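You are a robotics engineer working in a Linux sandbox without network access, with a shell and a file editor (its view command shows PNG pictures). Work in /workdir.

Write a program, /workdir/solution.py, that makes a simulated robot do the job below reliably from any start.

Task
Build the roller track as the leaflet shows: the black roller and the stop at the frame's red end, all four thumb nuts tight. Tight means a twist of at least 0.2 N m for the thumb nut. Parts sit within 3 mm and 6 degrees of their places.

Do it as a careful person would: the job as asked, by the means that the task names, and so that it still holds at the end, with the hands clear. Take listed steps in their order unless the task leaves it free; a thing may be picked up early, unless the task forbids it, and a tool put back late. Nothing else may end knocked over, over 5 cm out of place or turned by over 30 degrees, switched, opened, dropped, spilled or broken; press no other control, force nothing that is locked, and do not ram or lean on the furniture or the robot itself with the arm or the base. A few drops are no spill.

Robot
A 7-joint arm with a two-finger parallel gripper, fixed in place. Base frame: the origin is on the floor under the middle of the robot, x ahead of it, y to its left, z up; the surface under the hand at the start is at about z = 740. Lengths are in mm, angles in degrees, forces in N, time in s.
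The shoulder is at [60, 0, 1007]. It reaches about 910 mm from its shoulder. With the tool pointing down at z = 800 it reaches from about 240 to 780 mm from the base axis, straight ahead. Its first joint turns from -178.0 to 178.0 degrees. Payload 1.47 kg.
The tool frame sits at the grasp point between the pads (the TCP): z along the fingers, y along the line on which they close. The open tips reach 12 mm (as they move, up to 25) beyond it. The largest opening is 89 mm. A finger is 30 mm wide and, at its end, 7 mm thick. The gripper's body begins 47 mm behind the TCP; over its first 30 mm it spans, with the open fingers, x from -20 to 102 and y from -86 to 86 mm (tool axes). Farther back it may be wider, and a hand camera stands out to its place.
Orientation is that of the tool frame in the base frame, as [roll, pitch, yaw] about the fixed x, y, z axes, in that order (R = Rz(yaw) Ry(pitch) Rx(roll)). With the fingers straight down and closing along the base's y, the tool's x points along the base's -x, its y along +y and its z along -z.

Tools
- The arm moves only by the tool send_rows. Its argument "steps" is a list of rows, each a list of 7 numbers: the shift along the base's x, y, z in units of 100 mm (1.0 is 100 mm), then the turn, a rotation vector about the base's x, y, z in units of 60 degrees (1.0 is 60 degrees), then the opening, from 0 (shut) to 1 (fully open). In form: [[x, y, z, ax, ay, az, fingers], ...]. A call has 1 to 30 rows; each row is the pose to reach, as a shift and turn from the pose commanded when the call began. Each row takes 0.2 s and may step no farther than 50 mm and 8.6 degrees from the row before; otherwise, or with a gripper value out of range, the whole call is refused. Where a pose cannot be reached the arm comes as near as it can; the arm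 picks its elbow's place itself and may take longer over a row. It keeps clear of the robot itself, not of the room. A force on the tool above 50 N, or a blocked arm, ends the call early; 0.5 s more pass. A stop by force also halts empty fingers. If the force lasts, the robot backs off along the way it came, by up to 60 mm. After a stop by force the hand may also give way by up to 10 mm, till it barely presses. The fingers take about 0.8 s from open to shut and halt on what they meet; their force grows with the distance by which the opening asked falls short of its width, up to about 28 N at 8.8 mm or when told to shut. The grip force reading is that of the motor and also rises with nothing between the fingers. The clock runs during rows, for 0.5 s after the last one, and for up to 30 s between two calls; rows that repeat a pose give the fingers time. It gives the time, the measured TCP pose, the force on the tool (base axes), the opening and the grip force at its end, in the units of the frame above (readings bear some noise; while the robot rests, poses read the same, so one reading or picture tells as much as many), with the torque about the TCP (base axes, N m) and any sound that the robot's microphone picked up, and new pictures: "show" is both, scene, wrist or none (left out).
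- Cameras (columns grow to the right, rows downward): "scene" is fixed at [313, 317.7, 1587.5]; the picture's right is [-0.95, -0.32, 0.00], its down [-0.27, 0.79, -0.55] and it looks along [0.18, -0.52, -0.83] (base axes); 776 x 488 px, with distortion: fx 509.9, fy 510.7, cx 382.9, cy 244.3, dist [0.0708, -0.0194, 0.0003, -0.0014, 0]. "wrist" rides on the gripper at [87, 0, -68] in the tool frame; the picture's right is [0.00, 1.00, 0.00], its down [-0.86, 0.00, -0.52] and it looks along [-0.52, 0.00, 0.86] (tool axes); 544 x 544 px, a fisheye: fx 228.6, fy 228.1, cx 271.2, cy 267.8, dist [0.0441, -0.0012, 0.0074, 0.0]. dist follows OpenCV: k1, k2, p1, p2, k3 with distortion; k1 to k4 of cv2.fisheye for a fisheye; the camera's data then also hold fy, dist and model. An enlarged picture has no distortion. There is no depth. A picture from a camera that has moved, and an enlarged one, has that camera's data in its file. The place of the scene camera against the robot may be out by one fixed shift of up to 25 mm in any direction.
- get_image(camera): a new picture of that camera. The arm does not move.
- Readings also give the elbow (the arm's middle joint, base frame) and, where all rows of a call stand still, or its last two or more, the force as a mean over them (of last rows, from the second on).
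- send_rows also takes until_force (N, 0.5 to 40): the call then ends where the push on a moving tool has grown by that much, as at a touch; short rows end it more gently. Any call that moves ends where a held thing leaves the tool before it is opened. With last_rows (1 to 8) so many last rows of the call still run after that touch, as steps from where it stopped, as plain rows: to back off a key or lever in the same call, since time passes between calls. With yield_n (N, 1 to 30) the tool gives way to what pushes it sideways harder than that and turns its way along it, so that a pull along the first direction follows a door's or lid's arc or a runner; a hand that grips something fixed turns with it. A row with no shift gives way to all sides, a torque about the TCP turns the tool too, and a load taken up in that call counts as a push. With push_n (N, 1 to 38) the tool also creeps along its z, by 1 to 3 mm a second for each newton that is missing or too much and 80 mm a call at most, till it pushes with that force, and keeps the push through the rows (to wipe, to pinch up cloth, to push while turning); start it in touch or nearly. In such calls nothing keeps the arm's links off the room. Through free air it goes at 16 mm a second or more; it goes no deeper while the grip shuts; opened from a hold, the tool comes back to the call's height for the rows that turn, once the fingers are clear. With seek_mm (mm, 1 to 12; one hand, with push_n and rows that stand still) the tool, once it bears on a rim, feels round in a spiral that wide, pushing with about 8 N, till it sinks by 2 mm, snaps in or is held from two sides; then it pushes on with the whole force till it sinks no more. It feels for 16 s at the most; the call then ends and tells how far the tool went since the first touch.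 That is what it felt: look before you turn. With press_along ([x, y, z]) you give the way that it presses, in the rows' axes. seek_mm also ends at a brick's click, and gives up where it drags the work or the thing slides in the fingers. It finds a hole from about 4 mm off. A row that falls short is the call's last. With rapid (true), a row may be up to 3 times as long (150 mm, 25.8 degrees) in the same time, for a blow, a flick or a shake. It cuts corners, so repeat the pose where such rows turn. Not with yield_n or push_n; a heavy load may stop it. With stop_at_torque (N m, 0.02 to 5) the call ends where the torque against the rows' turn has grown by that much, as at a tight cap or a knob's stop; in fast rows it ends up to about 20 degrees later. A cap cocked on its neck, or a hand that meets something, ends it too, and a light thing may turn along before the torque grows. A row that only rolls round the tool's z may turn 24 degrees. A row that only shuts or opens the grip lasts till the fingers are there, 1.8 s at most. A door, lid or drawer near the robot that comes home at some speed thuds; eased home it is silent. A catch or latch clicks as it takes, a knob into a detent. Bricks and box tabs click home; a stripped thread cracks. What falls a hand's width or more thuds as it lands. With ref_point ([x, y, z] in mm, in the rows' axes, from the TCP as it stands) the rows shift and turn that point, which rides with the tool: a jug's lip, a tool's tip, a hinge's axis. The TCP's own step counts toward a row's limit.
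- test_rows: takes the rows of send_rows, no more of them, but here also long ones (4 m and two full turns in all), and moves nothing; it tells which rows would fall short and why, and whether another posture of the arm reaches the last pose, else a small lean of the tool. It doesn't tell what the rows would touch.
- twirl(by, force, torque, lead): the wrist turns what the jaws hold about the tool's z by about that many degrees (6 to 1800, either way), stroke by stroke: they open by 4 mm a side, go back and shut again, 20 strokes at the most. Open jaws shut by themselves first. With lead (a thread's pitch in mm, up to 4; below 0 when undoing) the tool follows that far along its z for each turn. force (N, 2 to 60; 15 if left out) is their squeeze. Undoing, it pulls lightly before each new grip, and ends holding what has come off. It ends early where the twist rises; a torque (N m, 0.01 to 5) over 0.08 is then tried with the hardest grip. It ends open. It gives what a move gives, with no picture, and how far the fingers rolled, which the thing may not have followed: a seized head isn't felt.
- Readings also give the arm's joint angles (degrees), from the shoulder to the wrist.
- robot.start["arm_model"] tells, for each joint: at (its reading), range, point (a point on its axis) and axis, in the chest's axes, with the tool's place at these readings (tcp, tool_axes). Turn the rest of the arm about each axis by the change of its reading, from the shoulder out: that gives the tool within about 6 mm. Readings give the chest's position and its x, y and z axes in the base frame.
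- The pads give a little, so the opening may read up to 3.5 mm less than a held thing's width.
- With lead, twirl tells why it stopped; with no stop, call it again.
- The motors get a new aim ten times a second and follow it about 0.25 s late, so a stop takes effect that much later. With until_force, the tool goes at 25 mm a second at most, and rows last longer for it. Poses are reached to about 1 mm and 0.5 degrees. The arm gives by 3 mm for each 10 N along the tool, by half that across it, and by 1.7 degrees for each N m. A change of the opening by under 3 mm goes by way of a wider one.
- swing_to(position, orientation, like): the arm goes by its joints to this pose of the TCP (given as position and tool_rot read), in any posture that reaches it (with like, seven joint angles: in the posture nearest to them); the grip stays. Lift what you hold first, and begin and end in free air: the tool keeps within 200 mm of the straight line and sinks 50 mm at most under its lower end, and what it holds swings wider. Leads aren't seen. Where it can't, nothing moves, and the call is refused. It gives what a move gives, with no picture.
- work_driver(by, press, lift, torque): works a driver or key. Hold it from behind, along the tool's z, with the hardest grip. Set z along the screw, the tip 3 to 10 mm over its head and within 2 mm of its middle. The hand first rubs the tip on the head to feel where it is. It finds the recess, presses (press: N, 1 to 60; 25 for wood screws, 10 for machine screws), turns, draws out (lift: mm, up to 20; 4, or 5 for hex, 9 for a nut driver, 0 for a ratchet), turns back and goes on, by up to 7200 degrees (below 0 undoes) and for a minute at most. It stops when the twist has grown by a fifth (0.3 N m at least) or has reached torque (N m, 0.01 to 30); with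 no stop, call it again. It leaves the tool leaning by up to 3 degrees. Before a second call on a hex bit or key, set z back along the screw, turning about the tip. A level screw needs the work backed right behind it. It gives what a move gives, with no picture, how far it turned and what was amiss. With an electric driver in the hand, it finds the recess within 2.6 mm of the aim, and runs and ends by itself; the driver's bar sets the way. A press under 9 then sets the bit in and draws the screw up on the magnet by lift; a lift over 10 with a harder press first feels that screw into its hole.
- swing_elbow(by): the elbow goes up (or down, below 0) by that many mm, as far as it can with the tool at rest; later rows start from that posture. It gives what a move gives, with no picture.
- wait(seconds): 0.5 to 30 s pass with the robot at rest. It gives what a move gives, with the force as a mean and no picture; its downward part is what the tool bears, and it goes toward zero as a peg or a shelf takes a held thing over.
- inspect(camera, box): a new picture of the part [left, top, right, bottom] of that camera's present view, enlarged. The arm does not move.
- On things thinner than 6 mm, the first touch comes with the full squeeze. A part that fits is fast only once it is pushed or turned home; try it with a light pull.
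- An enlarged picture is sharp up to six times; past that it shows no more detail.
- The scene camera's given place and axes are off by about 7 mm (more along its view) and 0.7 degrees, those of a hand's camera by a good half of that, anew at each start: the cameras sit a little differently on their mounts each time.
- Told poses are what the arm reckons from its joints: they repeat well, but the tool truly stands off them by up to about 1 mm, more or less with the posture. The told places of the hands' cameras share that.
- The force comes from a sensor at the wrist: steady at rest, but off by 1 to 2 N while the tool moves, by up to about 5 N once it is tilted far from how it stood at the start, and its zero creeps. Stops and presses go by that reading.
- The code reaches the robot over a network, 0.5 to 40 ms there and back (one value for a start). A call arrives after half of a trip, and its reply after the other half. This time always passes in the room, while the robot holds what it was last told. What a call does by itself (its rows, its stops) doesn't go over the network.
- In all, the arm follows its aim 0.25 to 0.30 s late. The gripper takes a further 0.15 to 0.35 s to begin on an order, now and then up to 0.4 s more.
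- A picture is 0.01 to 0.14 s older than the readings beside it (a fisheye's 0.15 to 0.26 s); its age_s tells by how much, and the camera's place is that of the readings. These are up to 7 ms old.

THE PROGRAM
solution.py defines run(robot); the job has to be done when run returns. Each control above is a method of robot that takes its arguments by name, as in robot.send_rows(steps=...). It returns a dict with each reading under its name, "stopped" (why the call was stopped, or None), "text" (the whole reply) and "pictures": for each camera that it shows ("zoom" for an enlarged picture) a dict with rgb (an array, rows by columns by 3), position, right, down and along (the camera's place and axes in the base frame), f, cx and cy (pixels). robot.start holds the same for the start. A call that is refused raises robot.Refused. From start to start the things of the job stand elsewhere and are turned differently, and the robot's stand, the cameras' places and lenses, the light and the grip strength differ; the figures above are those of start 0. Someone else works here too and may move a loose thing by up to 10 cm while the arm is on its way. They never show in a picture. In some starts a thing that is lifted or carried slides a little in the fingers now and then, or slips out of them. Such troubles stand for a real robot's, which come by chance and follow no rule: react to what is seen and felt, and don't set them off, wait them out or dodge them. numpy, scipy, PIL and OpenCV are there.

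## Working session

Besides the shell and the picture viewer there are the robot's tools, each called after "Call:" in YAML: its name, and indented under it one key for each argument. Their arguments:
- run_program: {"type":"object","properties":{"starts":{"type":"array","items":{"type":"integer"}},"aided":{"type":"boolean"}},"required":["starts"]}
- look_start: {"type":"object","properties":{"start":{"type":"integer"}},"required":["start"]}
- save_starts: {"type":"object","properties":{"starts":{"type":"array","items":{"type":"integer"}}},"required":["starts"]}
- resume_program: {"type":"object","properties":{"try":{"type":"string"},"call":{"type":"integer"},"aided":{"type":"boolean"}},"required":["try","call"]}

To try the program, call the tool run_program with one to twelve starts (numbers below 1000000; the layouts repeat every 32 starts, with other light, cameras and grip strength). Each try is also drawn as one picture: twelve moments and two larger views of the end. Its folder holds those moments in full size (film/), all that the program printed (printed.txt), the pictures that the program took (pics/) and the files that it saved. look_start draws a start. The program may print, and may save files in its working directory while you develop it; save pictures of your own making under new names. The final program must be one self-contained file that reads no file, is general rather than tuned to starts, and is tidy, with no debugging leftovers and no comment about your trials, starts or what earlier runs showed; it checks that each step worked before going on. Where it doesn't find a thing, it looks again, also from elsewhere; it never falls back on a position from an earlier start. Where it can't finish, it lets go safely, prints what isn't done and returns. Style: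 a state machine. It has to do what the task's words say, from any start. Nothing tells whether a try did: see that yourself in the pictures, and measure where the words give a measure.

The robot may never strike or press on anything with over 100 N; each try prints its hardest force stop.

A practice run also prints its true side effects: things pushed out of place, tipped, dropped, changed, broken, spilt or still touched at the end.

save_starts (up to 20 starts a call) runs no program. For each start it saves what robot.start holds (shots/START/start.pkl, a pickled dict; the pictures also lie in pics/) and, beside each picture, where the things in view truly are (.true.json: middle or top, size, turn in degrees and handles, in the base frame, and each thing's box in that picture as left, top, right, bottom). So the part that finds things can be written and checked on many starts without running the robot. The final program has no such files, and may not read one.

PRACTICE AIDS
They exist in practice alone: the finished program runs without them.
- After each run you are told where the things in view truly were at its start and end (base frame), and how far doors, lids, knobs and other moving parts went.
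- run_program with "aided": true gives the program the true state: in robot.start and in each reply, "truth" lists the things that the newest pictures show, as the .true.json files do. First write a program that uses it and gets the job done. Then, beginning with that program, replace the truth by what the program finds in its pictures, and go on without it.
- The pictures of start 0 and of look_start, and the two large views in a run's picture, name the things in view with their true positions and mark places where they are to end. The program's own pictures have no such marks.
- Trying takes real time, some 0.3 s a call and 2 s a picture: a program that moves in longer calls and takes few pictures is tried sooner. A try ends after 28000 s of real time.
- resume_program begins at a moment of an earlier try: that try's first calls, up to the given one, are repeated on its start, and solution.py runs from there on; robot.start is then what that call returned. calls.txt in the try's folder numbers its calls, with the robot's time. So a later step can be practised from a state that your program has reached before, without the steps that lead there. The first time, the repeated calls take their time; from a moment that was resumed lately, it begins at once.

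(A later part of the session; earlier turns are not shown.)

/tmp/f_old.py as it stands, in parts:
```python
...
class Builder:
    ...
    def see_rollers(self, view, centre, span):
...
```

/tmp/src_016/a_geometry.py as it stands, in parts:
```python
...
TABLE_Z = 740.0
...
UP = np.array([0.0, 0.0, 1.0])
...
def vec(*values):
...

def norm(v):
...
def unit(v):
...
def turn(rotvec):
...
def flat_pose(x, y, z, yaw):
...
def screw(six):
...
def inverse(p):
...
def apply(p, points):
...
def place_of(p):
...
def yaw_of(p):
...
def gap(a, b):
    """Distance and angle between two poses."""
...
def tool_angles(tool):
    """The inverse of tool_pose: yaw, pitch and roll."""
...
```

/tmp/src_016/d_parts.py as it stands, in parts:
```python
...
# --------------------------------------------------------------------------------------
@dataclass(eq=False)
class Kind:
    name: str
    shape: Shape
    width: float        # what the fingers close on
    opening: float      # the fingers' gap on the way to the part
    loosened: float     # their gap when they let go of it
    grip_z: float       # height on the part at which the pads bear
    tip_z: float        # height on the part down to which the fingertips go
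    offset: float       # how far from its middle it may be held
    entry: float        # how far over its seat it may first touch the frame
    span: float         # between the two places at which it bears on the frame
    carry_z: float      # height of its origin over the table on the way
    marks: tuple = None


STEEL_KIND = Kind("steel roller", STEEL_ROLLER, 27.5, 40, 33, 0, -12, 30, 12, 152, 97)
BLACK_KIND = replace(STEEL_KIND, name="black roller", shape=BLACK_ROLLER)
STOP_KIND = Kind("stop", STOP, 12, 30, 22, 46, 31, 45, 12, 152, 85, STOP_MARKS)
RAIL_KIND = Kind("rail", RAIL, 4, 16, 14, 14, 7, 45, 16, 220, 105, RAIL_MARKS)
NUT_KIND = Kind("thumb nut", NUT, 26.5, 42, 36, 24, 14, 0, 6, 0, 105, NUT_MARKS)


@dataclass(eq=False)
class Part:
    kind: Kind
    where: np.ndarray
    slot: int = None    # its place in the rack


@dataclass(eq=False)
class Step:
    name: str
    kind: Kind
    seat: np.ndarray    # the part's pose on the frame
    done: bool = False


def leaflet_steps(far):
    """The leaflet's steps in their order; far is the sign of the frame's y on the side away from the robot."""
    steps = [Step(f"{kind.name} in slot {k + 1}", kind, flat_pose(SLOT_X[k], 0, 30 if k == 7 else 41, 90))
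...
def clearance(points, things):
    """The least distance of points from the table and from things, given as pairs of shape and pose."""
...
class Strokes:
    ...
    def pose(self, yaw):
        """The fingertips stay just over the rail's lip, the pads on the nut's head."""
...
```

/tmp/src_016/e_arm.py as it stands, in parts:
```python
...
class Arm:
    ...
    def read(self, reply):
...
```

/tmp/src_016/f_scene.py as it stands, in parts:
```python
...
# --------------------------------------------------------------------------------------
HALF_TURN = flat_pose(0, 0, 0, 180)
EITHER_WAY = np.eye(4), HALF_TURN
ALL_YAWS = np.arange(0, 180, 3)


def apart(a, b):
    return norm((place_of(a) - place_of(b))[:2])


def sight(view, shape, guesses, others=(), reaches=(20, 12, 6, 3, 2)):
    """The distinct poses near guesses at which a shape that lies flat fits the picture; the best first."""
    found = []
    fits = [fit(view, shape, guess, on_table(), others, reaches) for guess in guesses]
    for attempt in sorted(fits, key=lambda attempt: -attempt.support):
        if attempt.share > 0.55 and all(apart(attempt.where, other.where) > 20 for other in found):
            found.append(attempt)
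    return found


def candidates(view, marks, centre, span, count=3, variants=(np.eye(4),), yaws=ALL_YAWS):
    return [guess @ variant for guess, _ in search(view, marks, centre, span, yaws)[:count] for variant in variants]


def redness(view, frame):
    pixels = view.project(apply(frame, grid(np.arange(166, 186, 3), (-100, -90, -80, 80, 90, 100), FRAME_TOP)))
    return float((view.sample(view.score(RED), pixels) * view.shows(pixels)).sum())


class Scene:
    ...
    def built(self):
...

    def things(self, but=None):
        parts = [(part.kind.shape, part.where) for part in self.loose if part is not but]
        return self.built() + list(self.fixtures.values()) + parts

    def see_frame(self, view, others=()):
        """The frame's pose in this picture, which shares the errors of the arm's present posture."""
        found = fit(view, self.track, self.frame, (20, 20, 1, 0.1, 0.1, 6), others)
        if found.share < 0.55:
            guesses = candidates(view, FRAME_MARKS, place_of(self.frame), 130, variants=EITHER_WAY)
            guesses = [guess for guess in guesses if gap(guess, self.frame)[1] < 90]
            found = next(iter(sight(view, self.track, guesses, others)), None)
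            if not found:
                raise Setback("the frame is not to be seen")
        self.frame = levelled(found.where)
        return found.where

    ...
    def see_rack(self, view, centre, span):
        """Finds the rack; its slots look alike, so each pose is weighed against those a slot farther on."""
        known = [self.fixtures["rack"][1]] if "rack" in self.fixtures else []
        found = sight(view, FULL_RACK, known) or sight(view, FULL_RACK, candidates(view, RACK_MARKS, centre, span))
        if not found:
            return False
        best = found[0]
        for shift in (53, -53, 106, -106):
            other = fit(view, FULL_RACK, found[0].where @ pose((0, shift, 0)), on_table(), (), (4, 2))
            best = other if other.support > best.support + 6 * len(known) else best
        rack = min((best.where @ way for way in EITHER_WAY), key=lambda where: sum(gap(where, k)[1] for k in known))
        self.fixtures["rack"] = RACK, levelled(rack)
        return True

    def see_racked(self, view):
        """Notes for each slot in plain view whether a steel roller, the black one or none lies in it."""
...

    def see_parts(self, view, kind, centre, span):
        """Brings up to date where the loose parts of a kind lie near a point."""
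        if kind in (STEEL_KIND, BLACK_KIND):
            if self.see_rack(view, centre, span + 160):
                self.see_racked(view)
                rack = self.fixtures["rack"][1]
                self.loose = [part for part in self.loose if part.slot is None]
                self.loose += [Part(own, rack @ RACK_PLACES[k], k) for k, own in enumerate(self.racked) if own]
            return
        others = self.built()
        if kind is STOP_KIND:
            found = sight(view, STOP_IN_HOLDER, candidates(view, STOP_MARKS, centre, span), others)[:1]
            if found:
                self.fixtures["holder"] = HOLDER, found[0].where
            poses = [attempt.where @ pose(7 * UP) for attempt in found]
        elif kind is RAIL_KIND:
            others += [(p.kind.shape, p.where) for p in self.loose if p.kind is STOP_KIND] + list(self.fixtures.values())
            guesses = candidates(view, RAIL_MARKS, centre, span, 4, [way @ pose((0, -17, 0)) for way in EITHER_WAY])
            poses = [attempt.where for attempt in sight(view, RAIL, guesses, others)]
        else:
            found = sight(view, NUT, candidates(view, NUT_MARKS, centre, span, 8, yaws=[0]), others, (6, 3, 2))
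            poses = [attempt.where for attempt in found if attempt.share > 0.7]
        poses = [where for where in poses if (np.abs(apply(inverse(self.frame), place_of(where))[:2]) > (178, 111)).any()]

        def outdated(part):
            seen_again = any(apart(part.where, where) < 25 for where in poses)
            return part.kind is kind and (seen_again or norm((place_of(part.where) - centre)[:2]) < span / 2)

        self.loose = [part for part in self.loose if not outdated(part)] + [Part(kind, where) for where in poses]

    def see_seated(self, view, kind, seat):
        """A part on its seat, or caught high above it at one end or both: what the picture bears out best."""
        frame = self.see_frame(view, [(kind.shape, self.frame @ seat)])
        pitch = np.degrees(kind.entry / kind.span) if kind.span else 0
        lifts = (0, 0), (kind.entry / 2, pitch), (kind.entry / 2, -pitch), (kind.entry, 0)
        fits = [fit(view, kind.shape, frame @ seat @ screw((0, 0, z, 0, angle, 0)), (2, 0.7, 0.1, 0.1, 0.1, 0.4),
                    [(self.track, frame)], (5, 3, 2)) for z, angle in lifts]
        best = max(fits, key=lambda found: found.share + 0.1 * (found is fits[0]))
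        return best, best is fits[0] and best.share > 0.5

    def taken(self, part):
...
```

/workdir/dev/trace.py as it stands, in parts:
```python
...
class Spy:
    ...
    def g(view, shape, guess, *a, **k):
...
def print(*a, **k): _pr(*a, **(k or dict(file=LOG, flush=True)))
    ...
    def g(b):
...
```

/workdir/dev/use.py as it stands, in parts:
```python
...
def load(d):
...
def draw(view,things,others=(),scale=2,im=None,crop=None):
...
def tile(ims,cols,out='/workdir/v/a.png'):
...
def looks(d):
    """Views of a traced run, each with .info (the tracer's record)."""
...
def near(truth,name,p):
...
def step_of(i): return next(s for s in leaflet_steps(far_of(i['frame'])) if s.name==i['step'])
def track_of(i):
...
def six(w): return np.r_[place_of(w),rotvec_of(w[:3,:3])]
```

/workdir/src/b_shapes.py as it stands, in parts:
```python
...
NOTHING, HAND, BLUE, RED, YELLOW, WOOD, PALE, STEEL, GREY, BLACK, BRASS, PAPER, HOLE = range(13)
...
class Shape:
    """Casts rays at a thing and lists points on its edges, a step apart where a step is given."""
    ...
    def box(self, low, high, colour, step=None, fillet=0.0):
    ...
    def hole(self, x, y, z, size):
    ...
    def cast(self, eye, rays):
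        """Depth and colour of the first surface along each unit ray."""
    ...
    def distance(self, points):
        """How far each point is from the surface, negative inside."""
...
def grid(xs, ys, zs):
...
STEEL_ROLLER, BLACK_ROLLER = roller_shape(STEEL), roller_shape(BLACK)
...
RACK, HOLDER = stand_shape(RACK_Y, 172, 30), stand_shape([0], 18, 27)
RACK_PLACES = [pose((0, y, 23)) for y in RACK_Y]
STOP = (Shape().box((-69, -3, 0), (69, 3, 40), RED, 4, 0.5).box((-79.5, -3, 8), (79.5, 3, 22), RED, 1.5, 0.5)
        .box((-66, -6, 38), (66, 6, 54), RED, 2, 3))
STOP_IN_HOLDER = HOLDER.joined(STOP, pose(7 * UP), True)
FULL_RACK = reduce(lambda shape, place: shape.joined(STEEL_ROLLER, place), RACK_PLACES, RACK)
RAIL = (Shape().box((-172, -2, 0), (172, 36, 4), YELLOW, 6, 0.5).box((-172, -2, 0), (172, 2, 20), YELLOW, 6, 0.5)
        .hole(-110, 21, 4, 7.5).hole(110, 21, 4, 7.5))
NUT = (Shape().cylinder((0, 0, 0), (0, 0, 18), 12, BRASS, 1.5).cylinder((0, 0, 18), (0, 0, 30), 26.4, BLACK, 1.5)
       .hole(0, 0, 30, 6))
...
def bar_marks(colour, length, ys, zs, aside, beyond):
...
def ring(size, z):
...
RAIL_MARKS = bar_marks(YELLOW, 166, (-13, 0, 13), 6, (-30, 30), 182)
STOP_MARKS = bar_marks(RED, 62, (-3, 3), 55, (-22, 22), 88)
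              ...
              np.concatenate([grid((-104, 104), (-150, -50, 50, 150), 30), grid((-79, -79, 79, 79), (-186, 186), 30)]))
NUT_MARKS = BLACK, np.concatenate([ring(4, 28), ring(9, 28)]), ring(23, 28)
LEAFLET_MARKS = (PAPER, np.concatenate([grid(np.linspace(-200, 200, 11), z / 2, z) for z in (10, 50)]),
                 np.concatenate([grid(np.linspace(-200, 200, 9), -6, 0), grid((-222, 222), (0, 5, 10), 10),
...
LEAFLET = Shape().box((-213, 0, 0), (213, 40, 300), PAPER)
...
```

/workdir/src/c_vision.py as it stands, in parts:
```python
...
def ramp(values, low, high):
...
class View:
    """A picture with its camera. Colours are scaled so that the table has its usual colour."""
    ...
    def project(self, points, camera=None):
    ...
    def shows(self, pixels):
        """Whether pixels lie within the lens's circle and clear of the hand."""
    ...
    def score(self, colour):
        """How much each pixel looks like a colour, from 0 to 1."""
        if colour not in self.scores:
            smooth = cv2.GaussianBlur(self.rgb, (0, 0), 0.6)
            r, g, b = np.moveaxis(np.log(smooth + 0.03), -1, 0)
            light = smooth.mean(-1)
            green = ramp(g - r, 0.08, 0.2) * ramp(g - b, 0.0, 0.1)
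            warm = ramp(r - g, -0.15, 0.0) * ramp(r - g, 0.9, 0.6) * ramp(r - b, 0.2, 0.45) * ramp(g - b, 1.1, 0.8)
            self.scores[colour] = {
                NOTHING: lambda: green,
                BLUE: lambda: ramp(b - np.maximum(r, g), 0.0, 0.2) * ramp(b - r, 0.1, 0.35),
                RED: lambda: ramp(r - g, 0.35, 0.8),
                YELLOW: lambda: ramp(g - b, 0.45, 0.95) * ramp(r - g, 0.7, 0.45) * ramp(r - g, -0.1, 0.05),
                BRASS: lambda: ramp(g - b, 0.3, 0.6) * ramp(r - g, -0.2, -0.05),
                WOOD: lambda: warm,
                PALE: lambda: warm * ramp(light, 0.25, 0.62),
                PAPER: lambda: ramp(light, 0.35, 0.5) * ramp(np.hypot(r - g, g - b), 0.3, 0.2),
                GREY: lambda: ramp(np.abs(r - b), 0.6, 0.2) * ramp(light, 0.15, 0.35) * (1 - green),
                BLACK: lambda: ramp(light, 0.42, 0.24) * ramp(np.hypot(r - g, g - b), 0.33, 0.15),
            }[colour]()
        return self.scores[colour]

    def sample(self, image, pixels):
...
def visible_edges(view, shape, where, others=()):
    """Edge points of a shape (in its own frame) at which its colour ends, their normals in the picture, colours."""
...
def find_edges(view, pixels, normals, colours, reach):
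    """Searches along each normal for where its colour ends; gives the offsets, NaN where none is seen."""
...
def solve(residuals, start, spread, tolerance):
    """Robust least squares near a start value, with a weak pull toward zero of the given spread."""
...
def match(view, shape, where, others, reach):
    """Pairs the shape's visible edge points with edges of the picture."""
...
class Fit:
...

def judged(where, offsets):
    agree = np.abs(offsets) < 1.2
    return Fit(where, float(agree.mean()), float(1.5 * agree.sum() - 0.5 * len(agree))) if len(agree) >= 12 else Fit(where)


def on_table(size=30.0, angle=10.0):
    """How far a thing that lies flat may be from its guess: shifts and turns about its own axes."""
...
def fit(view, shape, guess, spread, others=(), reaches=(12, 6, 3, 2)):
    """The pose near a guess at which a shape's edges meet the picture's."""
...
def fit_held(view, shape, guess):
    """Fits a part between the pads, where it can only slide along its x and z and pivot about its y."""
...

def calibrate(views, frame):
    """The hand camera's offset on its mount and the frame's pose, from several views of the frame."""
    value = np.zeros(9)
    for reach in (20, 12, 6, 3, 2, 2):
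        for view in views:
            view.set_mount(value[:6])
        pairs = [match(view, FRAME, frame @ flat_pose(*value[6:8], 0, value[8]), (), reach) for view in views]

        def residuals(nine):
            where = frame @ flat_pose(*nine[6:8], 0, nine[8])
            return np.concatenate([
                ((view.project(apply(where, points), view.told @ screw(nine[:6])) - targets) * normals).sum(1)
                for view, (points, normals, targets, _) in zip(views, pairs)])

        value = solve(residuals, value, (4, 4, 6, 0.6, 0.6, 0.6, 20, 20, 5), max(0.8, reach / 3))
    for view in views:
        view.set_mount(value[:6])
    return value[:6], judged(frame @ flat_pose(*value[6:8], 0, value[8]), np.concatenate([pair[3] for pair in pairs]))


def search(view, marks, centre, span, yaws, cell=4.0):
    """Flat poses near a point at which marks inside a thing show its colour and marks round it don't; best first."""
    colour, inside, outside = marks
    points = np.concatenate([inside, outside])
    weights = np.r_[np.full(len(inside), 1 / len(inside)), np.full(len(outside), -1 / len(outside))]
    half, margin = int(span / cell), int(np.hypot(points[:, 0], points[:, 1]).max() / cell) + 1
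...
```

```bash
cd /workdir; cat > /tmp/t.py <<'E'
exec(open('/workdir/dev/use.py').read())
for d,k in (('016_start0',33),('016_start11',34),('016_start23',34),('016_start7',42),('016_start3',36),('016_start23',40)):
    v=looks(d)[k]; i=v.info; g=v.tool@i['held']
    h=fit(v,RAIL,g,(3,1,0.01,0.01,0.01,0.3),(),(6,3,2))
    Pn,N,C=visible_edges(v,RAIL,h.where); o=find_edges(v,v.project(apply(h.where,Pn)),N,C,3)
    def m(s): return '%5.2f(%d)'%(np.nanmedian(o[s]),np.isfinite(o[s]).sum()) if np.isfinite(o[s]).any() else '  -  '
    Y=C==YELLOW; e=np.abs(Pn[:,0])>171.4; near_=np.abs(Pn[:,0])<90
    print(d,k,six(inverse(g)@h.where).round(1),'outer',m(Y&~e&(Pn[:,1]>30)&near_),m(Y&~e&(Pn[:,1]>30)&~near_),'lip',m(Y&~e&(Pn[:,1]<0)&near_),m(Y&~e&(Pn[:,1]<0)&~near_),'end',m(Y&e&(Pn[:,2]<6)),m(Y&e&(Pn[:,2]>6)),'hole',m(C==HOLE),'p%.0f'%tool_angles(v.tool)[1], 'holdx %.0f'%(inverse(i['held'])[0,0]), v.picture['rgb'][150:200,250:268].mean((0,1)).round())
E
python3 /tmp/t.py | sed -E 's/ +/ /g'
```

```text
016_start0 33 [ 0.1 0.5 -0. -0. 0. -0. ] outer -0.01(22) 0.06(8) lip - - end - - hole -0.30(31) p0 holdx 1 [98. 73. 23.]
016_start11 34 [ 0.4 0.6 0. 0. 0. -0.3] outer 0.09(20) 0.32(13) lip 1.79(12) 0.80(13) end -0.81(6) -0.83(1) hole -0.52(31) p15 holdx 1 [90. 66. 16.]
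016_start23 34 [-1.9 1. 0. 0. -0. -0.1] outer 0.04(18) 0.29(13) lip 2.56(11) 1.49(13) end 0.06(6) - hole -0.36(31) p30 holdx 1 [70. 56. 16.]
016_start7 42 [ 0.1 0.8 0. 0. -0. -0.2] outer 0.06(21) -0.02(9) lip 1.97(11) 1.41(8) end - - hole -0.20(31) p0 holdx 1 [200. 156. 50.]
016_start3 36 [-0.1 0.3 0. 0. -0. -0.1] outer 0.10(21) 0.16(9) lip 1.31(11) 1.25(8) end - - hole -0.34(31) p0 holdx 1 [83. 62. 17.]
016_start23 40 [-1.9 -0.1 0. 0. -0. -0. ] outer 0.08(18) 0.20(13) lip 1.06(11) 0.08(13) end -0.21(1) -0.41(1) hole -0.28(31) p30 holdx 1 [129. 110. 56.]
```

```bash
cd /workdir; python3 - <<'E'
s=open('src/b_shapes.py').read()
a=s.index("RAIL = (Shape()"); b=s.index("NUT = (Shape()")
s=s[:a]+"""RAIL = (Shape().box((-172, 0, 0), (172, 36.4, 4), YELLOW, 6).box((-172, -2.1, 0), (172, 2.1, 20), YELLOW, 6)
        .hole(-110, 21, 4, 7.2).hole(110, 21, 4, 7.2))
"""+s[b:]
open('src/b_shapes.py','w').write(s)
E
cat > /tmp/t.py <<'E'
exec(open('/workdir/dev/use.py').read())
for d,k in (('016_start0',33),('016_start11',34),('016_start23',34),('016_start7',42),('016_start3',36),('016_start23',40),('016_start7',35)):
    v=looks(d)[k]; i=v.info; g=v.tool@i['held']; h=fit_held(v,RAIL,g)
    tr=near(i['truth'],'rail',place_of(g)); c=apply(g,(0,17,10))
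    print(d,k,'%.2f'%h.share,six(inverse(g)@h.where).round(1),((tr['centre']-c)@g[:3,:3]).round(1))
L=pickle.load(open('runs/018_start23/looks.pkl','rb'))
fs=[f for f in sorted(glob.glob('runs/018_start23/pics/*_wrist.png'))][-len(L):]
for l,f in list(zip(L,fs))[:5]:
    p=json.load(open(f[:-3]+'json')); p['rgb']=np.array(Image.open(f).convert('RGB'))
    v=View(p,l['table'],l['mount'],l['tool'],l['width']); S=Scene(); S.frame=l['frame']; S.track=track_of(l)
    h=fit_held(v,RAIL,v.tool@l['held']); F=S.see_frame(v,[(RAIL,h.where)])
    seat=step_of(l).seat; goal=F@seat@inverse(inverse(v.tool)@h.where)
    print(six(inverse(l['frame'])@F),six(inverse(v.tool@l['held'])@h.where),'aim',six(inverse(l['frame']@seat)@goal@l['held']))
E
python3 /tmp/t.py | sed -E 's/ +/ /g'
```

```text
016_start0 33 0.84 [ 0. 0.2 -0.7 0.3 -0.3 -0.1] [-0. 0.8 -0.2]
016_start11 34 0.92 [ 0.7 -0.5 1.6 0.5 1. 0.1] [ 0.2 -0.2 -0.2]
016_start23 34 0.99 [-2.7 -0.4 2.6 0.4 0.7 0.3] [-1.9 0.1 1. ]
016_start7 42 0.96 [ 0.4 -0.4 1.6 0.5 1.5 0.4] [ 0.5 0.4 -0.1]
016_start3 36 0.94 [-0.1 0. -0.8 0.3 -0. -0. ] [-0.7 0.5 -1. ]
016_start23 40 0.91 [-1.1 -0.1 -1.8 0.3 -0.1 0.1] [-2. 0.6 -0.6]
016_start7 35 0.90 [ 0.1 0.2 -9.8 0.3 -0.7 -0.3] [-0.7 -0.4 -7.6]
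[ 0.44 -0.34 -0.01 -0.01 0.02 0.14] [-1.27 -0.59 -0.95 0.38 0.28 0.2 ] aim [ 0.62 0.92 0.95 -0.38 -0.3 -0.06]
[-1.19 0.25 -1.53 0.07 0.02 -0.08] [-0.59 -0.48 -2.56 0.47 -0.35 0.16] aim [ 1.9 0.31 0.93 -0.53 0.33 -0.24]
[-0.62 0.98 -1.26 0.02 -0.06 -0.07] [-1.13 -0.39 -1.87 0.15 -0.21 0.01] aim [ 1.91 -0.57 0.58 -0.16 0.27 -0.08]
[-0.8 0.97 -0.99 0.03 -0.07 -0.09] [-1.03 -0.32 -1.26 0.25 -0.07 0.14] aim [ 2.01 -0.63 0.24 -0.27 0.15 -0.23]
[ 0.69 0.06 0.32 -0.03 0.04 0.19] [-0.87 -0.5 -0.96 0.36 0.16 0.16] aim [-0.1 0.43 1.3 -0.33 -0.2 0.03]
```

```bash
cd /workdir; cat > /tmp/t.py <<'E'
exec(open('/workdir/dev/use.py').read())
# nominal share of racked rollers in approach / survey looks
for d in ['015_start3','016_start2','016_start3','016_start0','016_start11','016_start23','016_start7']:
    V=looks(d)[:30]; out=[]
    for k,v in enumerate(V):
        i=v.info
        if i['state'] not in('approach','survey') or (i['step'] and 'roller' not in i['step']): continue
        S=Scene(); S.frame=i['frame']
        if 'rack' in i['fixtures']: S.fixtures['rack']=RACK,i['fixtures']['rack']
        if not S.see_rack(v,place_of(v.tool),500): print(d,k,'no rack'); continue
        S.see_racked(v); rack=S.fixtures['rack'][1]; row=''
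        for j,own in enumerate(S.racked):
            if not own: continue
            w=rack@RACK_PLACES[j]
            others=[(RACK,rack)]+[(STEEL_ROLLER,rack@RACK_PLACES[m]) for m in range(7) if m!=j and S.racked[m]]
            f=fit(v,own.shape,w,(2,1,0.5,0.01,0.3,0.5),others,(4,2))
            tr=near(i['truth'],'roller' if 0 else ('steel roller' if own is STEEL_KIND else 'brake'),place_of(w))
            bad=tr is None or norm(tr['centre']-place_of(w))>5
            dist=apart(w,v.tool)
            if dist<60 or i['state']=='survey' or bad: row+=' %s%.2f%s'%('*' if dist<30 else '',f.share,'BAD' if bad else '')
        out.append(f"{k}{i['state'][0]}:{row}")
    print(d,' | '.join(out))
E
python3 /tmp/t.py
```

```text
015_start3 6s: 0.62 0.64 0.76 1.00 1.00 | 7a: 0.89 *0.82 | 10a: 0.93 *0.82 | 13a: 0.94 *0.76 0.84 | 14s: 0.62 0.76 0.69 0.73BAD 0.70 | 15a: 0.89 *0.09BAD 0.81 | 19a: 0.85 *0.84 | 23a: 0.82 *0.89 | 26a: *0.87 | 29s: 0.73
016_start2 6s: 0.68 0.75 0.69 0.79 0.92 | 7a: 0.90 *0.78 | 10a: 0.84 *0.82 | 13a: 0.90 *0.76 0.87 | 16a: 0.90 *0.75 | 19a: 0.81 *0.83 | 20s: 0.62 0.62BAD 0.82 | 21a: 0.90 *0.08BAD | 25a: *0.89 | 28a: *0.85
016_start3 6s: 0.67 0.70 0.78 0.88 1.00 | 7a: 0.89 *0.82 | 10a: 0.89 *0.81 | 13a: 0.91 *0.75 0.81 | 16a: 0.90 *0.77 | 19a: 0.77 *0.86 | 20s: 0.68 0.87BAD 0.73 | 21a: 0.80 *0.10BAD | 25a: *0.87 | 28a: *0.89
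016_start0 6s: 0.55 0.57 0.55 0.69 0.90 0.60 | 7a: 0.90 *0.86 | 10a: 0.87 *0.82 | 13a: 0.89 *0.77 0.80 | 16a: 0.94 *0.90 | 19a: 0.80 *0.93 | 22a: *0.92 | 25a: *0.95
016_start11 6s: 0.46 0.50 0.55 0.72 0.66 | 7a: 0.84 *0.84 | 10a: 0.90 *0.80 | 13a: 0.90 *0.81 0.90 | 16a: 0.93 *0.82 | 19a: 0.88 *0.89 | 22a: *0.85 | 25a: *0.89
016_start23 6s: 0.67 0.68 0.72 0.75 | 7a: 0.85 *0.73 0.79 | 10a: 0.85 *0.75 | 13a: 0.89 *0.85 | 16a: 0.87 *0.80 | 19a: 0.91 *0.80 0.52BAD | 22a: | 23a: *0.84 0.00BAD | 26a: | 27a: *0.91
016_start7 6s: 0.55 0.80 0.80 0.85 0.72 | 7a: 0.86 *0.79 0.77 | 10a: 0.87 *0.70 | 13a: 0.93 *0.77 | 16a: 0.81 *0.80 | 19a: 0.90 *0.84 | 22a: *0.87 0.00BAD | 25a: | 26a: *0.91
```

```bash
cd /workdir; python3 - <<'E'
def load(f):
    global s,cur
    cur=f; s=open(f).read()
def save(): open(cur,'w').write(s)
def rep(a,b):
    global s
    assert s.count(a)==1,(s.count(a),a)
    s=s.replace(a,b)
def between(a,b,new):
    global s
    i=s.index(a); j=s.index(b,i) if b else len(s)
    s=s[:i]+new+s[j:]

load('src/b_shapes.py')
rep("NUT_MARKS = BLACK, np.concatenate([ring(4, 28), ring(9, 28)]), ring(23, 28)\n","""NUT_MARKS = BLACK, np.concatenate([ring(4, 22), ring(8, 22)]), ring(24, 22)
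STEEL_MARKS, BLACK_MARKS = (bar_marks(colour, 56, (-6, 0, 6), 14, (-23, 23), 84) for colour in (STEEL, BLACK))
""")
save()

load('src/c_vision.py')
rep("""            self.scores[colour] = {
""","""            grey = ramp(np.abs(r - b), 0.6, 0.2) * ramp(light, 0.15, 0.35) * (1 - green)
            self.scores[colour] = {
""")
rep("""                GREY: lambda: ramp(np.abs(r - b), 0.6, 0.2) * ramp(light, 0.15, 0.35) * (1 - green),
""","""                GREY: lambda: grey,
                STEEL: lambda: grey,
""")
between("def judged(","def calibrate(",'''def judged(where, offsets, tolerance=1.2):
    agree = np.abs(offsets) < tolerance
    if len(agree) < 12:
        return Fit(where)
    return Fit(where, float(agree.mean()), float(1.5 * agree.sum() - 0.5 * len(agree)))


ON_TABLE = vec(30, 30, 0.02, 0.005, 0.005, 10)
ANYHOW = vec(20, 20, 12, 6, 10, 10)


def fit(view, shape, guess, spread, others=(), reaches=(12, 6, 3, 2), attitude=np.eye(4)):
    """The pose near a guess at which a shape's edges meet the picture's.

    The spread tells how far it may shift and turn about the guess's axes, in which it has the given attitude."""
    def moved(six):
        return guess @ screw(six) @ attitude

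    def residuals(six):
        return ((view.project(apply(moved(six), points)) - targets) * normals).sum(1)

    value = np.zeros(6)
    for reach in reaches:
        points, normals, targets, _ = match(view, shape, moved(value), others, reach)
        if len(points) < 10:
            return Fit(guess @ attitude)
        value = solve(residuals, value, spread, max(0.8, reach / 3))
    return judged(moved(value), match(view, shape, moved(value), others, 3)[3])


def fit_lengthwise(view, shape, guess, spread, others):
    """Tries a long thing all along its own x, where only its ends and holes tell the right place."""
    places = [guess @ pose((x, 0, 0)) for x in sorted(range(-100, 101, 4), key=abs)]
    tries = [judged(where, match(view, shape, where, others, 4)[3], 5) for where in places]
    return fit(view, shape, max(tries, key=lambda found: found.support).where, spread, others, (5, 3, 2))


def fit_held(view, shape, guess, play):
    """Fits a part between the pads, where it can only slide along its x and z and pivot about its y."""
    spread = vec(play[0] / 3, 0.3, play[1] / 3, 0.05, play[2] / 3, 0.1)
    best = Fit(guess)
    for x, z, pitch in sorted(grid(*(7 * np.arange(-(most // 7), most // 7 + 1) for most in play)), key=norm):
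        attempt = fit(view, shape, guess @ screw((x, 0, z, 0, pitch, 0)), spread, (), (10, 5, 3, 2))
        if abs((inverse(view.tool) @ attempt.where)[1, 3]) < 2:
            best = max(best, attempt, key=lambda found: found.share)
        if best.share > 0.78:
            break
    unmoved = fit(view, shape, guess, spread * (1, 1, 0.003, 1, 0.003, 1), (), (6, 3, 2))
    return unmoved if unmoved.share > best.share - 0.04 else best


''')
between("def search(",None,'''def search(view, marks, centre, span, yaws, known=(), lift=0.0):
    """Flat poses near a point at which marks inside a thing show its colour and marks round it don't; best first.

    Where the hand hides the view, or a known thing accounts for the colour, the picture tells nothing."""
    colour, inside, outside = marks
    points, cell = np.concatenate([inside, outside]), 4.0
    weights = np.r_[np.full(len(inside), 1 / len(inside)), np.full(len(outside), -1 / len(outside))]
    half, margin = int(span / cell), int(np.hypot(points[:, 0], points[:, 1]).max() / cell) + 1
    axis, size = cell * np.arange(-half - margin, half + margin + 1), 2 * half + 1
    maps = {}
    for z in np.unique(points[:, 2]):
        plane = np.dstack(np.broadcast_arrays(centre[0] + axis[:, None], centre[1] + axis, TABLE_Z + lift + z))
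        pixels = view.project(plane)
        values = view.sample(view.score(colour), pixels)
        likely = values > 0.3
        expected = cast(known, place_of(view.camera), plane[likely])[1]
        values[likely] = np.where((expected == colour) | (expected == PAPER), 0.3, values[likely])
        maps[z] = np.where(view.shows(pixels), values, np.float32(0.3))
    scores = np.zeros((len(yaws), size, size), np.float32)
    for score, yaw in zip(scores, yaws):
        cells = np.round(points @ turn((0, 0, yaw))[:2].T / cell).astype(int) + margin
        for (i, j), z, weight in zip(cells, points[:, 2], weights):
            score += np.float32(weight) * maps[z][i:i + size, j:j + size]
    best, found = scores.max(0), []
    while len(found) < 8 and best.max() > 0.25:
        i, j = np.unravel_index(np.argmax(best), best.shape)
        x, y = centre[0] + axis[margin + i], centre[1] + axis[margin + j]
        found.append((flat_pose(x, y, TABLE_Z + lift, yaws[np.argmax(scores[:, i, j])]), float(best[i, j])))
        best[max(i - 5, 0):i + 6, max(j - 5, 0):j + 6] = 0
    return found
''')
save()

load('src/d_parts.py')
between("@dataclass(eq=False)\nclass Kind","@dataclass(eq=False)\nclass Step",'''@dataclass(eq=False)
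class Kind:
    name: str
    shape: Shape
    marks: tuple
    attitudes: list     # how it can lie on a flat surface, against its marks; the usual ways first
    width: float        # what the fingers close on
    opening: float      # the fingers' gap on the way to the part
    loosened: float     # their gap when they let go of it
    grip_z: float       # height on the part at which the pads bear
    tip_z: float        # height on the part down to which the fingertips go
    offset: float       # how far from its middle it may be held
    play: tuple         # how far it may slide along its x and z and pivot between the pads
    carry_z: float      # height of its origin over the table on the way
    lookout: tuple      # where it waits against its seat while the camera measures both
    entry: float        # how far over its seat it may first touch the frame
    span: float         # between the two places at which it bears on the frame

    def coincide(self, a, b):
        """Whether two poses are too near each other for two parts of this kind."""
        return self.shape.distance(apply(inverse(a) @ b, [self.grip_z * UP]))[0] < 11.5


HALF_TURN = flat_pose(0, 0, 0, 180)
STEEL_KIND = Kind("steel roller", STEEL_ROLLER, STEEL_MARKS, [pose(14 * UP)],
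                  width=27.5, opening=40, loosened=33, grip_z=0, tip_z=-12, offset=30, play=(21, 14, 28),
                  carry_z=97, lookout=(0, 0, 26), entry=12, span=152)
BLACK_KIND = replace(STEEL_KIND, name="black roller", shape=BLACK_ROLLER, marks=BLACK_MARKS)
STOP_KIND = Kind("stop", STOP, STOP_MARKS, [np.eye(4)],
                 width=12, opening=30, loosened=22, grip_z=46, tip_z=31, offset=45, play=(21, 21, 21),
                 carry_z=85, lookout=(0, 0, 26), entry=12, span=152)
RAIL_KIND = Kind("rail", RAIL, RAIL_MARKS, [pose((0, -17, 0)), HALF_TURN @ pose((0, -17, 0))],
                 width=4, opening=16, loosened=14, grip_z=14, tip_z=7, offset=45, play=(21, 14, 14),
                 carry_z=105, lookout=(0, -55, 55), entry=16, span=220)
NUT_KIND = Kind("thumb nut", NUT, NUT_MARKS,
                [np.eye(4), screw((0, 0, 30, 180, 0, 0))]
                + [flat_pose(0, 0, 0, yaw) @ screw((-24, 0, 13.2, 0, 90, 0)) for yaw in range(0, 360, 45)],
                width=26.5, opening=42, loosened=36, grip_z=24, tip_z=14, offset=0, play=(1, 14, 0.5),
                carry_z=105, lookout=(0, 0, 24), entry=6, span=0)
ROLLER_KINDS = STEEL_KIND, BLACK_KIND


@dataclass(eq=False)
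class Part:
    kind: Kind
    where: np.ndarray
    slot: int = None        # its place in the rack
    stray: bool = False     # it fell or was put down somewhere


''')
save()

load('src/f_scene.py')
between("HALF_TURN = flat_pose","def redness",'''EITHER_WAY = np.eye(4), HALF_TURN
ALL_YAWS = np.arange(0, 180, 3)


def apart(where, point):
    return norm((place_of(where) - point)[:2])


def sight(view, shape, guesses, others=()):
    """The best fit near guesses of a shape that stands on the table, or None."""
    fits = [fit(view, shape, guess, ON_TABLE, others, (20, 12, 6, 3, 2)) for guess in guesses]
    return max((found for found in fits if found.share > 0.55), key=lambda found: found.support, default=None)


def candidates(view, marks, centre, span, count=3, variants=(np.eye(4),), known=(), lift=0.0):
    yaws = [0] if marks is NUT_MARKS else ALL_YAWS
    found = search(view, marks, centre, span, yaws, known, lift)
    return [guess @ variant for guess, _ in found[:count] for variant in variants]


def face_up(roller):
    """A roller's pose, spun about its axle so that its z points as far up as it can."""
    across = unit(np.cross(UP, roller[:3, 0]))
    return pose(place_of(roller), np.column_stack([roller[:3, 0], across, np.cross(roller[:3, 0], across)]))


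''')
rep("found = next(iter(sight(view, self.track, guesses, others)), None)","found = sight(view, self.track, guesses, others)")
rep("""        best = found[0]
        for shift in (53, -53, 106, -106):
            other = fit(view, FULL_RACK, found[0].where @ pose((0, shift, 0)), on_table(), (), (4, 2))""","""        best = found
        for shift in (53, -53, 106, -106):
            other = fit(view, FULL_RACK, found.where @ pose((0, shift, 0)), ON_TABLE, (), (4, 2))""")
between("    def see_parts(","    def see_seated(",'''    def see_rollers(self, view, centre, span):
        """Lists the rollers in the rack. Those right under the camera have to lie straight in their slots."""
        if not self.see_rack(view, centre, span + 160):
            return
        self.see_racked(view)
        rack = self.fixtures["rack"][1]
        self.loose = [part for part in self.loose if part.slot is None]
        strays = [part for part in self.loose if part.kind in ROLLER_KINDS]
        racked = [Part(kind, rack @ RACK_PLACES[k], k) for k, kind in enumerate(self.racked) if kind]
        self.loose += [part for part in racked if not any(part.kind.coincide(part.where, s.where) for s in strays)]
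        for part in racked:
            if part in self.loose and gap(part.where, view.tool)[0] < 190:
                found = fit(view, part.kind.shape, part.where, (2, 1, 0.5, 0.01, 0.3, 0.5), self.things(part), (4, 2))
                if found.share < 0.5 and found.support < 0:
                    self.taken(part)

    def see_stop(self, view, centre, span):
        guesses = candidates(view, STOP_MARKS, centre, span, known=self.built())
        found = sight(view, STOP_IN_HOLDER, guesses, self.built())
        if found and found.support > 25:
            self.fixtures["holder"] = HOLDER, found.where
            self.note(STOP_KIND, [Fit(found.where @ pose(7 * UP))])

    def see_rails(self, view, centre, span):
        others = self.things(kind=RAIL_KIND)
        guesses = candidates(view, RAIL_MARKS, centre, span, 4, RAIL_KIND.attitudes, self.built())
        fits = [fit(view, RAIL, guess, ON_TABLE, others, (20, 12, 6, 3, 2)) for guess in guesses]
        fits = [fit_lengthwise(view, RAIL, found.where, ON_TABLE, others) for found in distinct(RAIL_KIND, fits, 0.4)]
        self.note(RAIL_KIND, distinct(RAIL_KIND, fits, 0.7))

    def see_nuts(self, view, centre, span):
        guesses = candidates(view, NUT_MARKS, centre, span, 8, known=self.built())
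        fits = [fit(view, NUT, guess, ON_TABLE, self.built(), (8, 4, 2)) for guess in guesses]
        self.note(NUT_KIND, distinct(NUT_KIND, fits, 0.7))

    def see_parts(self, view, kind, centre, span):
        """Brings up to date which parts of a kind lie ready near a point."""
        self.loose = [part for part in self.loose if part.kind is not kind or apart(part.where, centre) > span / 2]
        see = {STOP_KIND: self.see_stop, RAIL_KIND: self.see_rails, NUT_KIND: self.see_nuts}.get(kind, self.see_rollers)
        see(view, centre, span)

    def see_strays(self, view, kind, centre, span):
        """Adds parts that lie anyhow near a point, on the table or on top of other things."""
        known, fits = self.things(), []
        tilts = [screw((0, 0, 0, 0, angle, 0)) for angle in ((0, 14, -14, 28, -28) if kind in ROLLER_KINDS else (0,))]
        for lift in (0, 22, 48):
            for guess in candidates(view, kind.marks, centre, span, 2, known=known, lift=lift):
                for attitude, tilt in product(kind.attitudes, tilts if lift else tilts[:1]):
                    spread = ANYHOW if lift else ON_TABLE * (1, 1, 1, 1, 1, 3)
                    found = fit(view, kind.shape, guess, spread, known, (16, 10, 6, 3, 2), tilt @ attitude)
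                    if kind is RAIL_KIND and found.share > 0.4:
                        found = fit_lengthwise(view, RAIL, found.where, spread, known)
                    fits.append(replace(found, support=found.support * (1.0 if lift else 1.15)))
        for found in distinct(kind, fits, 0.62):
            core = apply(found.where, [kind.grip_z * UP])
            if found.support > 20 and clearance(core, known) > kind.width / 2 - 5:
                where = face_up(found.where) if kind in ROLLER_KINDS else found.where
                self.loose.append(Part(kind, where, stray=True))
                return

    def note(self, kind, fits):
        """Lists parts that were seen, in place of earlier sightings of the same."""
        for found in fits:
            self.loose = [part for part in self.loose if part.kind is not kind or not kind.coincide(found.where, part.where)]
            if clearance(apply(found.where, [kind.grip_z * UP]), self.built()) > 10:
                self.loose.append(Part(kind, found.where))

''')
rep('''    def things(self, but=None):
        parts = [(part.kind.shape, part.where) for part in self.loose if part is not but]''','''    def parts(self, kind):
        return [part for part in self.loose if part.kind is kind]

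    def things(self, but=None, kind=None):
        """All that is known to stand on the table, but for one part or all parts of one kind."""
        parts = [(part.kind.shape, part.where) for part in self.loose if part is not but and part.kind is not kind]''')
rep("def face_up(",'''def distinct(kind, fits, share):
    """Of fits that the picture bears out to a share, the best one for each part."""
    kept = []
    for found in sorted(fits, key=lambda found: -found.support):
        if found.share > share and not any(kind.coincide(other.where, found.where) for other in kept):
            kept.append(found)
    return kept


def face_up(''')
save()
E
cat >> dev/use.py <<'E'
KINDS={k.name:k for k in (STEEL_KIND,BLACK_KIND,STOP_KIND,RAIL_KIND,NUT_KIND)}
TNAME={'steel roller':'steel roller','black roller':'brake','stop':'end stop','rail':'guide rail','thumb nut':'thumb nut'}
CENTRE={'rail':(0,17,10),'stop':(0,0,27),'thumb nut':(0,0,15)}
def scene_of(i):
    S=Scene(); S.frame=i['frame']; S.track=track_of(i)
    S.fixtures={k:({'leaflet':LEAFLET,'rack':RACK,'holder':HOLDER}[k],w) for k,w in i['fixtures'].items()}
    S.loose=[Part(KINDS[n],w,s) for n,w,s,*_ in i['loose']]
    for p in S.loose:
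        if p.slot is not None: S.racked[p.slot]=p.kind
    return S
def versus(i,kind,w):
    c=apply(w,CENTRE.get(kind.name,(0,0,0))); t=near(i['truth'],TNAME[kind.name],c)
    return 'none' if t is None else '%s yaw%.0f/%d tilt%.0f/%d'%(((c-t['centre'])@turn((0,0,yaw_of(w)))).round(1),yaw_of(w),t['yaw'],np.degrees(np.arccos(min(1,w[2,2]))),t['tilt'])
E
cat > /tmp/t.py <<'E'
exec(open('/workdir/dev/use.py').read())
ims=[]
for d,k,kind,c in (('015_start3',15,STEEL_KIND,None),('016_start2',21,STEEL_KIND,None),('016_start3',21,STEEL_KIND,None),('016_start3',20,STEEL_KIND,(49,491,0)),('016_start7',59,NUT_KIND,None),('016_start7',61,NUT_KIND,None),('016_start7',58,NUT_KIND,(290,-50,0))):
    v=looks(d)[k]; i=v.info; S=scene_of(i); c=place_of(v.tool) if c is None else vec(*c); t0=time.time()
    S.see_parts(v,kind,c,130); n=len(S.loose); t1=time.time(); S.see_strays(v,kind,c,130)
    print(d,k,'%.1f %.1f'%(t1-t0,time.time()-t1),[(p.slot,p.stray,versus(i,kind,p.where)) for p in S.parts(kind)])
    if k not in(20,58): ims.append(draw(v,[(kind.shape,p.where) for p in S.parts(kind) if p.stray],scale=1.2))
tile(ims,3)
E
python3 /tmp/t.py | sed -E 's/ +/ /g'
```

```text
015_start3 15 0.4 2.0 [(0, False, '[-0.4 0.6 0. ] yaw177/87 tilt0/15'), (1, False, '[-0.7 0.5 0. ] yaw177/87 tilt0/15'), (2, False, '[-0.1 0.5 0. ] yaw177/87 tilt0/15'), (None, True, '[ -5.6 -4.2 -14.2] yaw164/79 tilt27/12')]
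016_start2 21 0.3 1.8 [(0, False, '[-0.3 0.3 0. ] yaw93/3 tilt0/15'), (None, True, '[-0.5 -0.3 -1.5] yaw85/-9 tilt13/26')]
016_start3 21 0.3 1.9 [(0, False, '[-0.4 -0.4 0. ] yaw177/87 tilt0/15'), (None, True, '[-0.7 -0.9 -1.5] yaw169/75 tilt13/23')]
016_start3 20 0.2 1.5 [(0, False, '[-1.4 -0.6 0. ] yaw177/87 tilt0/15'), (1, False, '[11.8 7. -9. ] yaw177/75 tilt0/23'), (None, True, '[-14.1 5.4 23. ] yaw176/75 tilt25/23')]
016_start7 59 0.2 3.0 [(None, False, '[-0.5 -0.6 0. ] yaw-0/-20 tilt0/0'), (None, False, '[-0.6 0. 0. ] yaw-0/-31 tilt0/0'), (None, False, '[ 0.3 -0.7 0. ] yaw-0/86 tilt0/0'), (None, True, '[0.1 0. 0.2] yaw-177/92 tilt90/90')]
016_start7 61 0.2 3.1 [(None, False, '[-0.2 -0.7 0. ] yaw-0/-20 tilt0/0'), (None, False, '[-0.3 -0.2 0. ] yaw-0/-31 tilt0/0'), (None, False, '[ 0.4 -0.4 0. ] yaw-0/87 tilt0/0'), (None, True, '[-0.5 0.2 0.2] yaw178/88 tilt90/90')]
016_start7 58 0.2 3.9 [(None, False, '[-0.3 -0.7 0. ] yaw-0/-20 tilt0/0'), (None, False, '[ 0.8 -0.5 0. ] yaw-0/86 tilt0/0'), (None, False, '[-0.3 0.1 -0. ] yaw0/-31 tilt0/0')]
```

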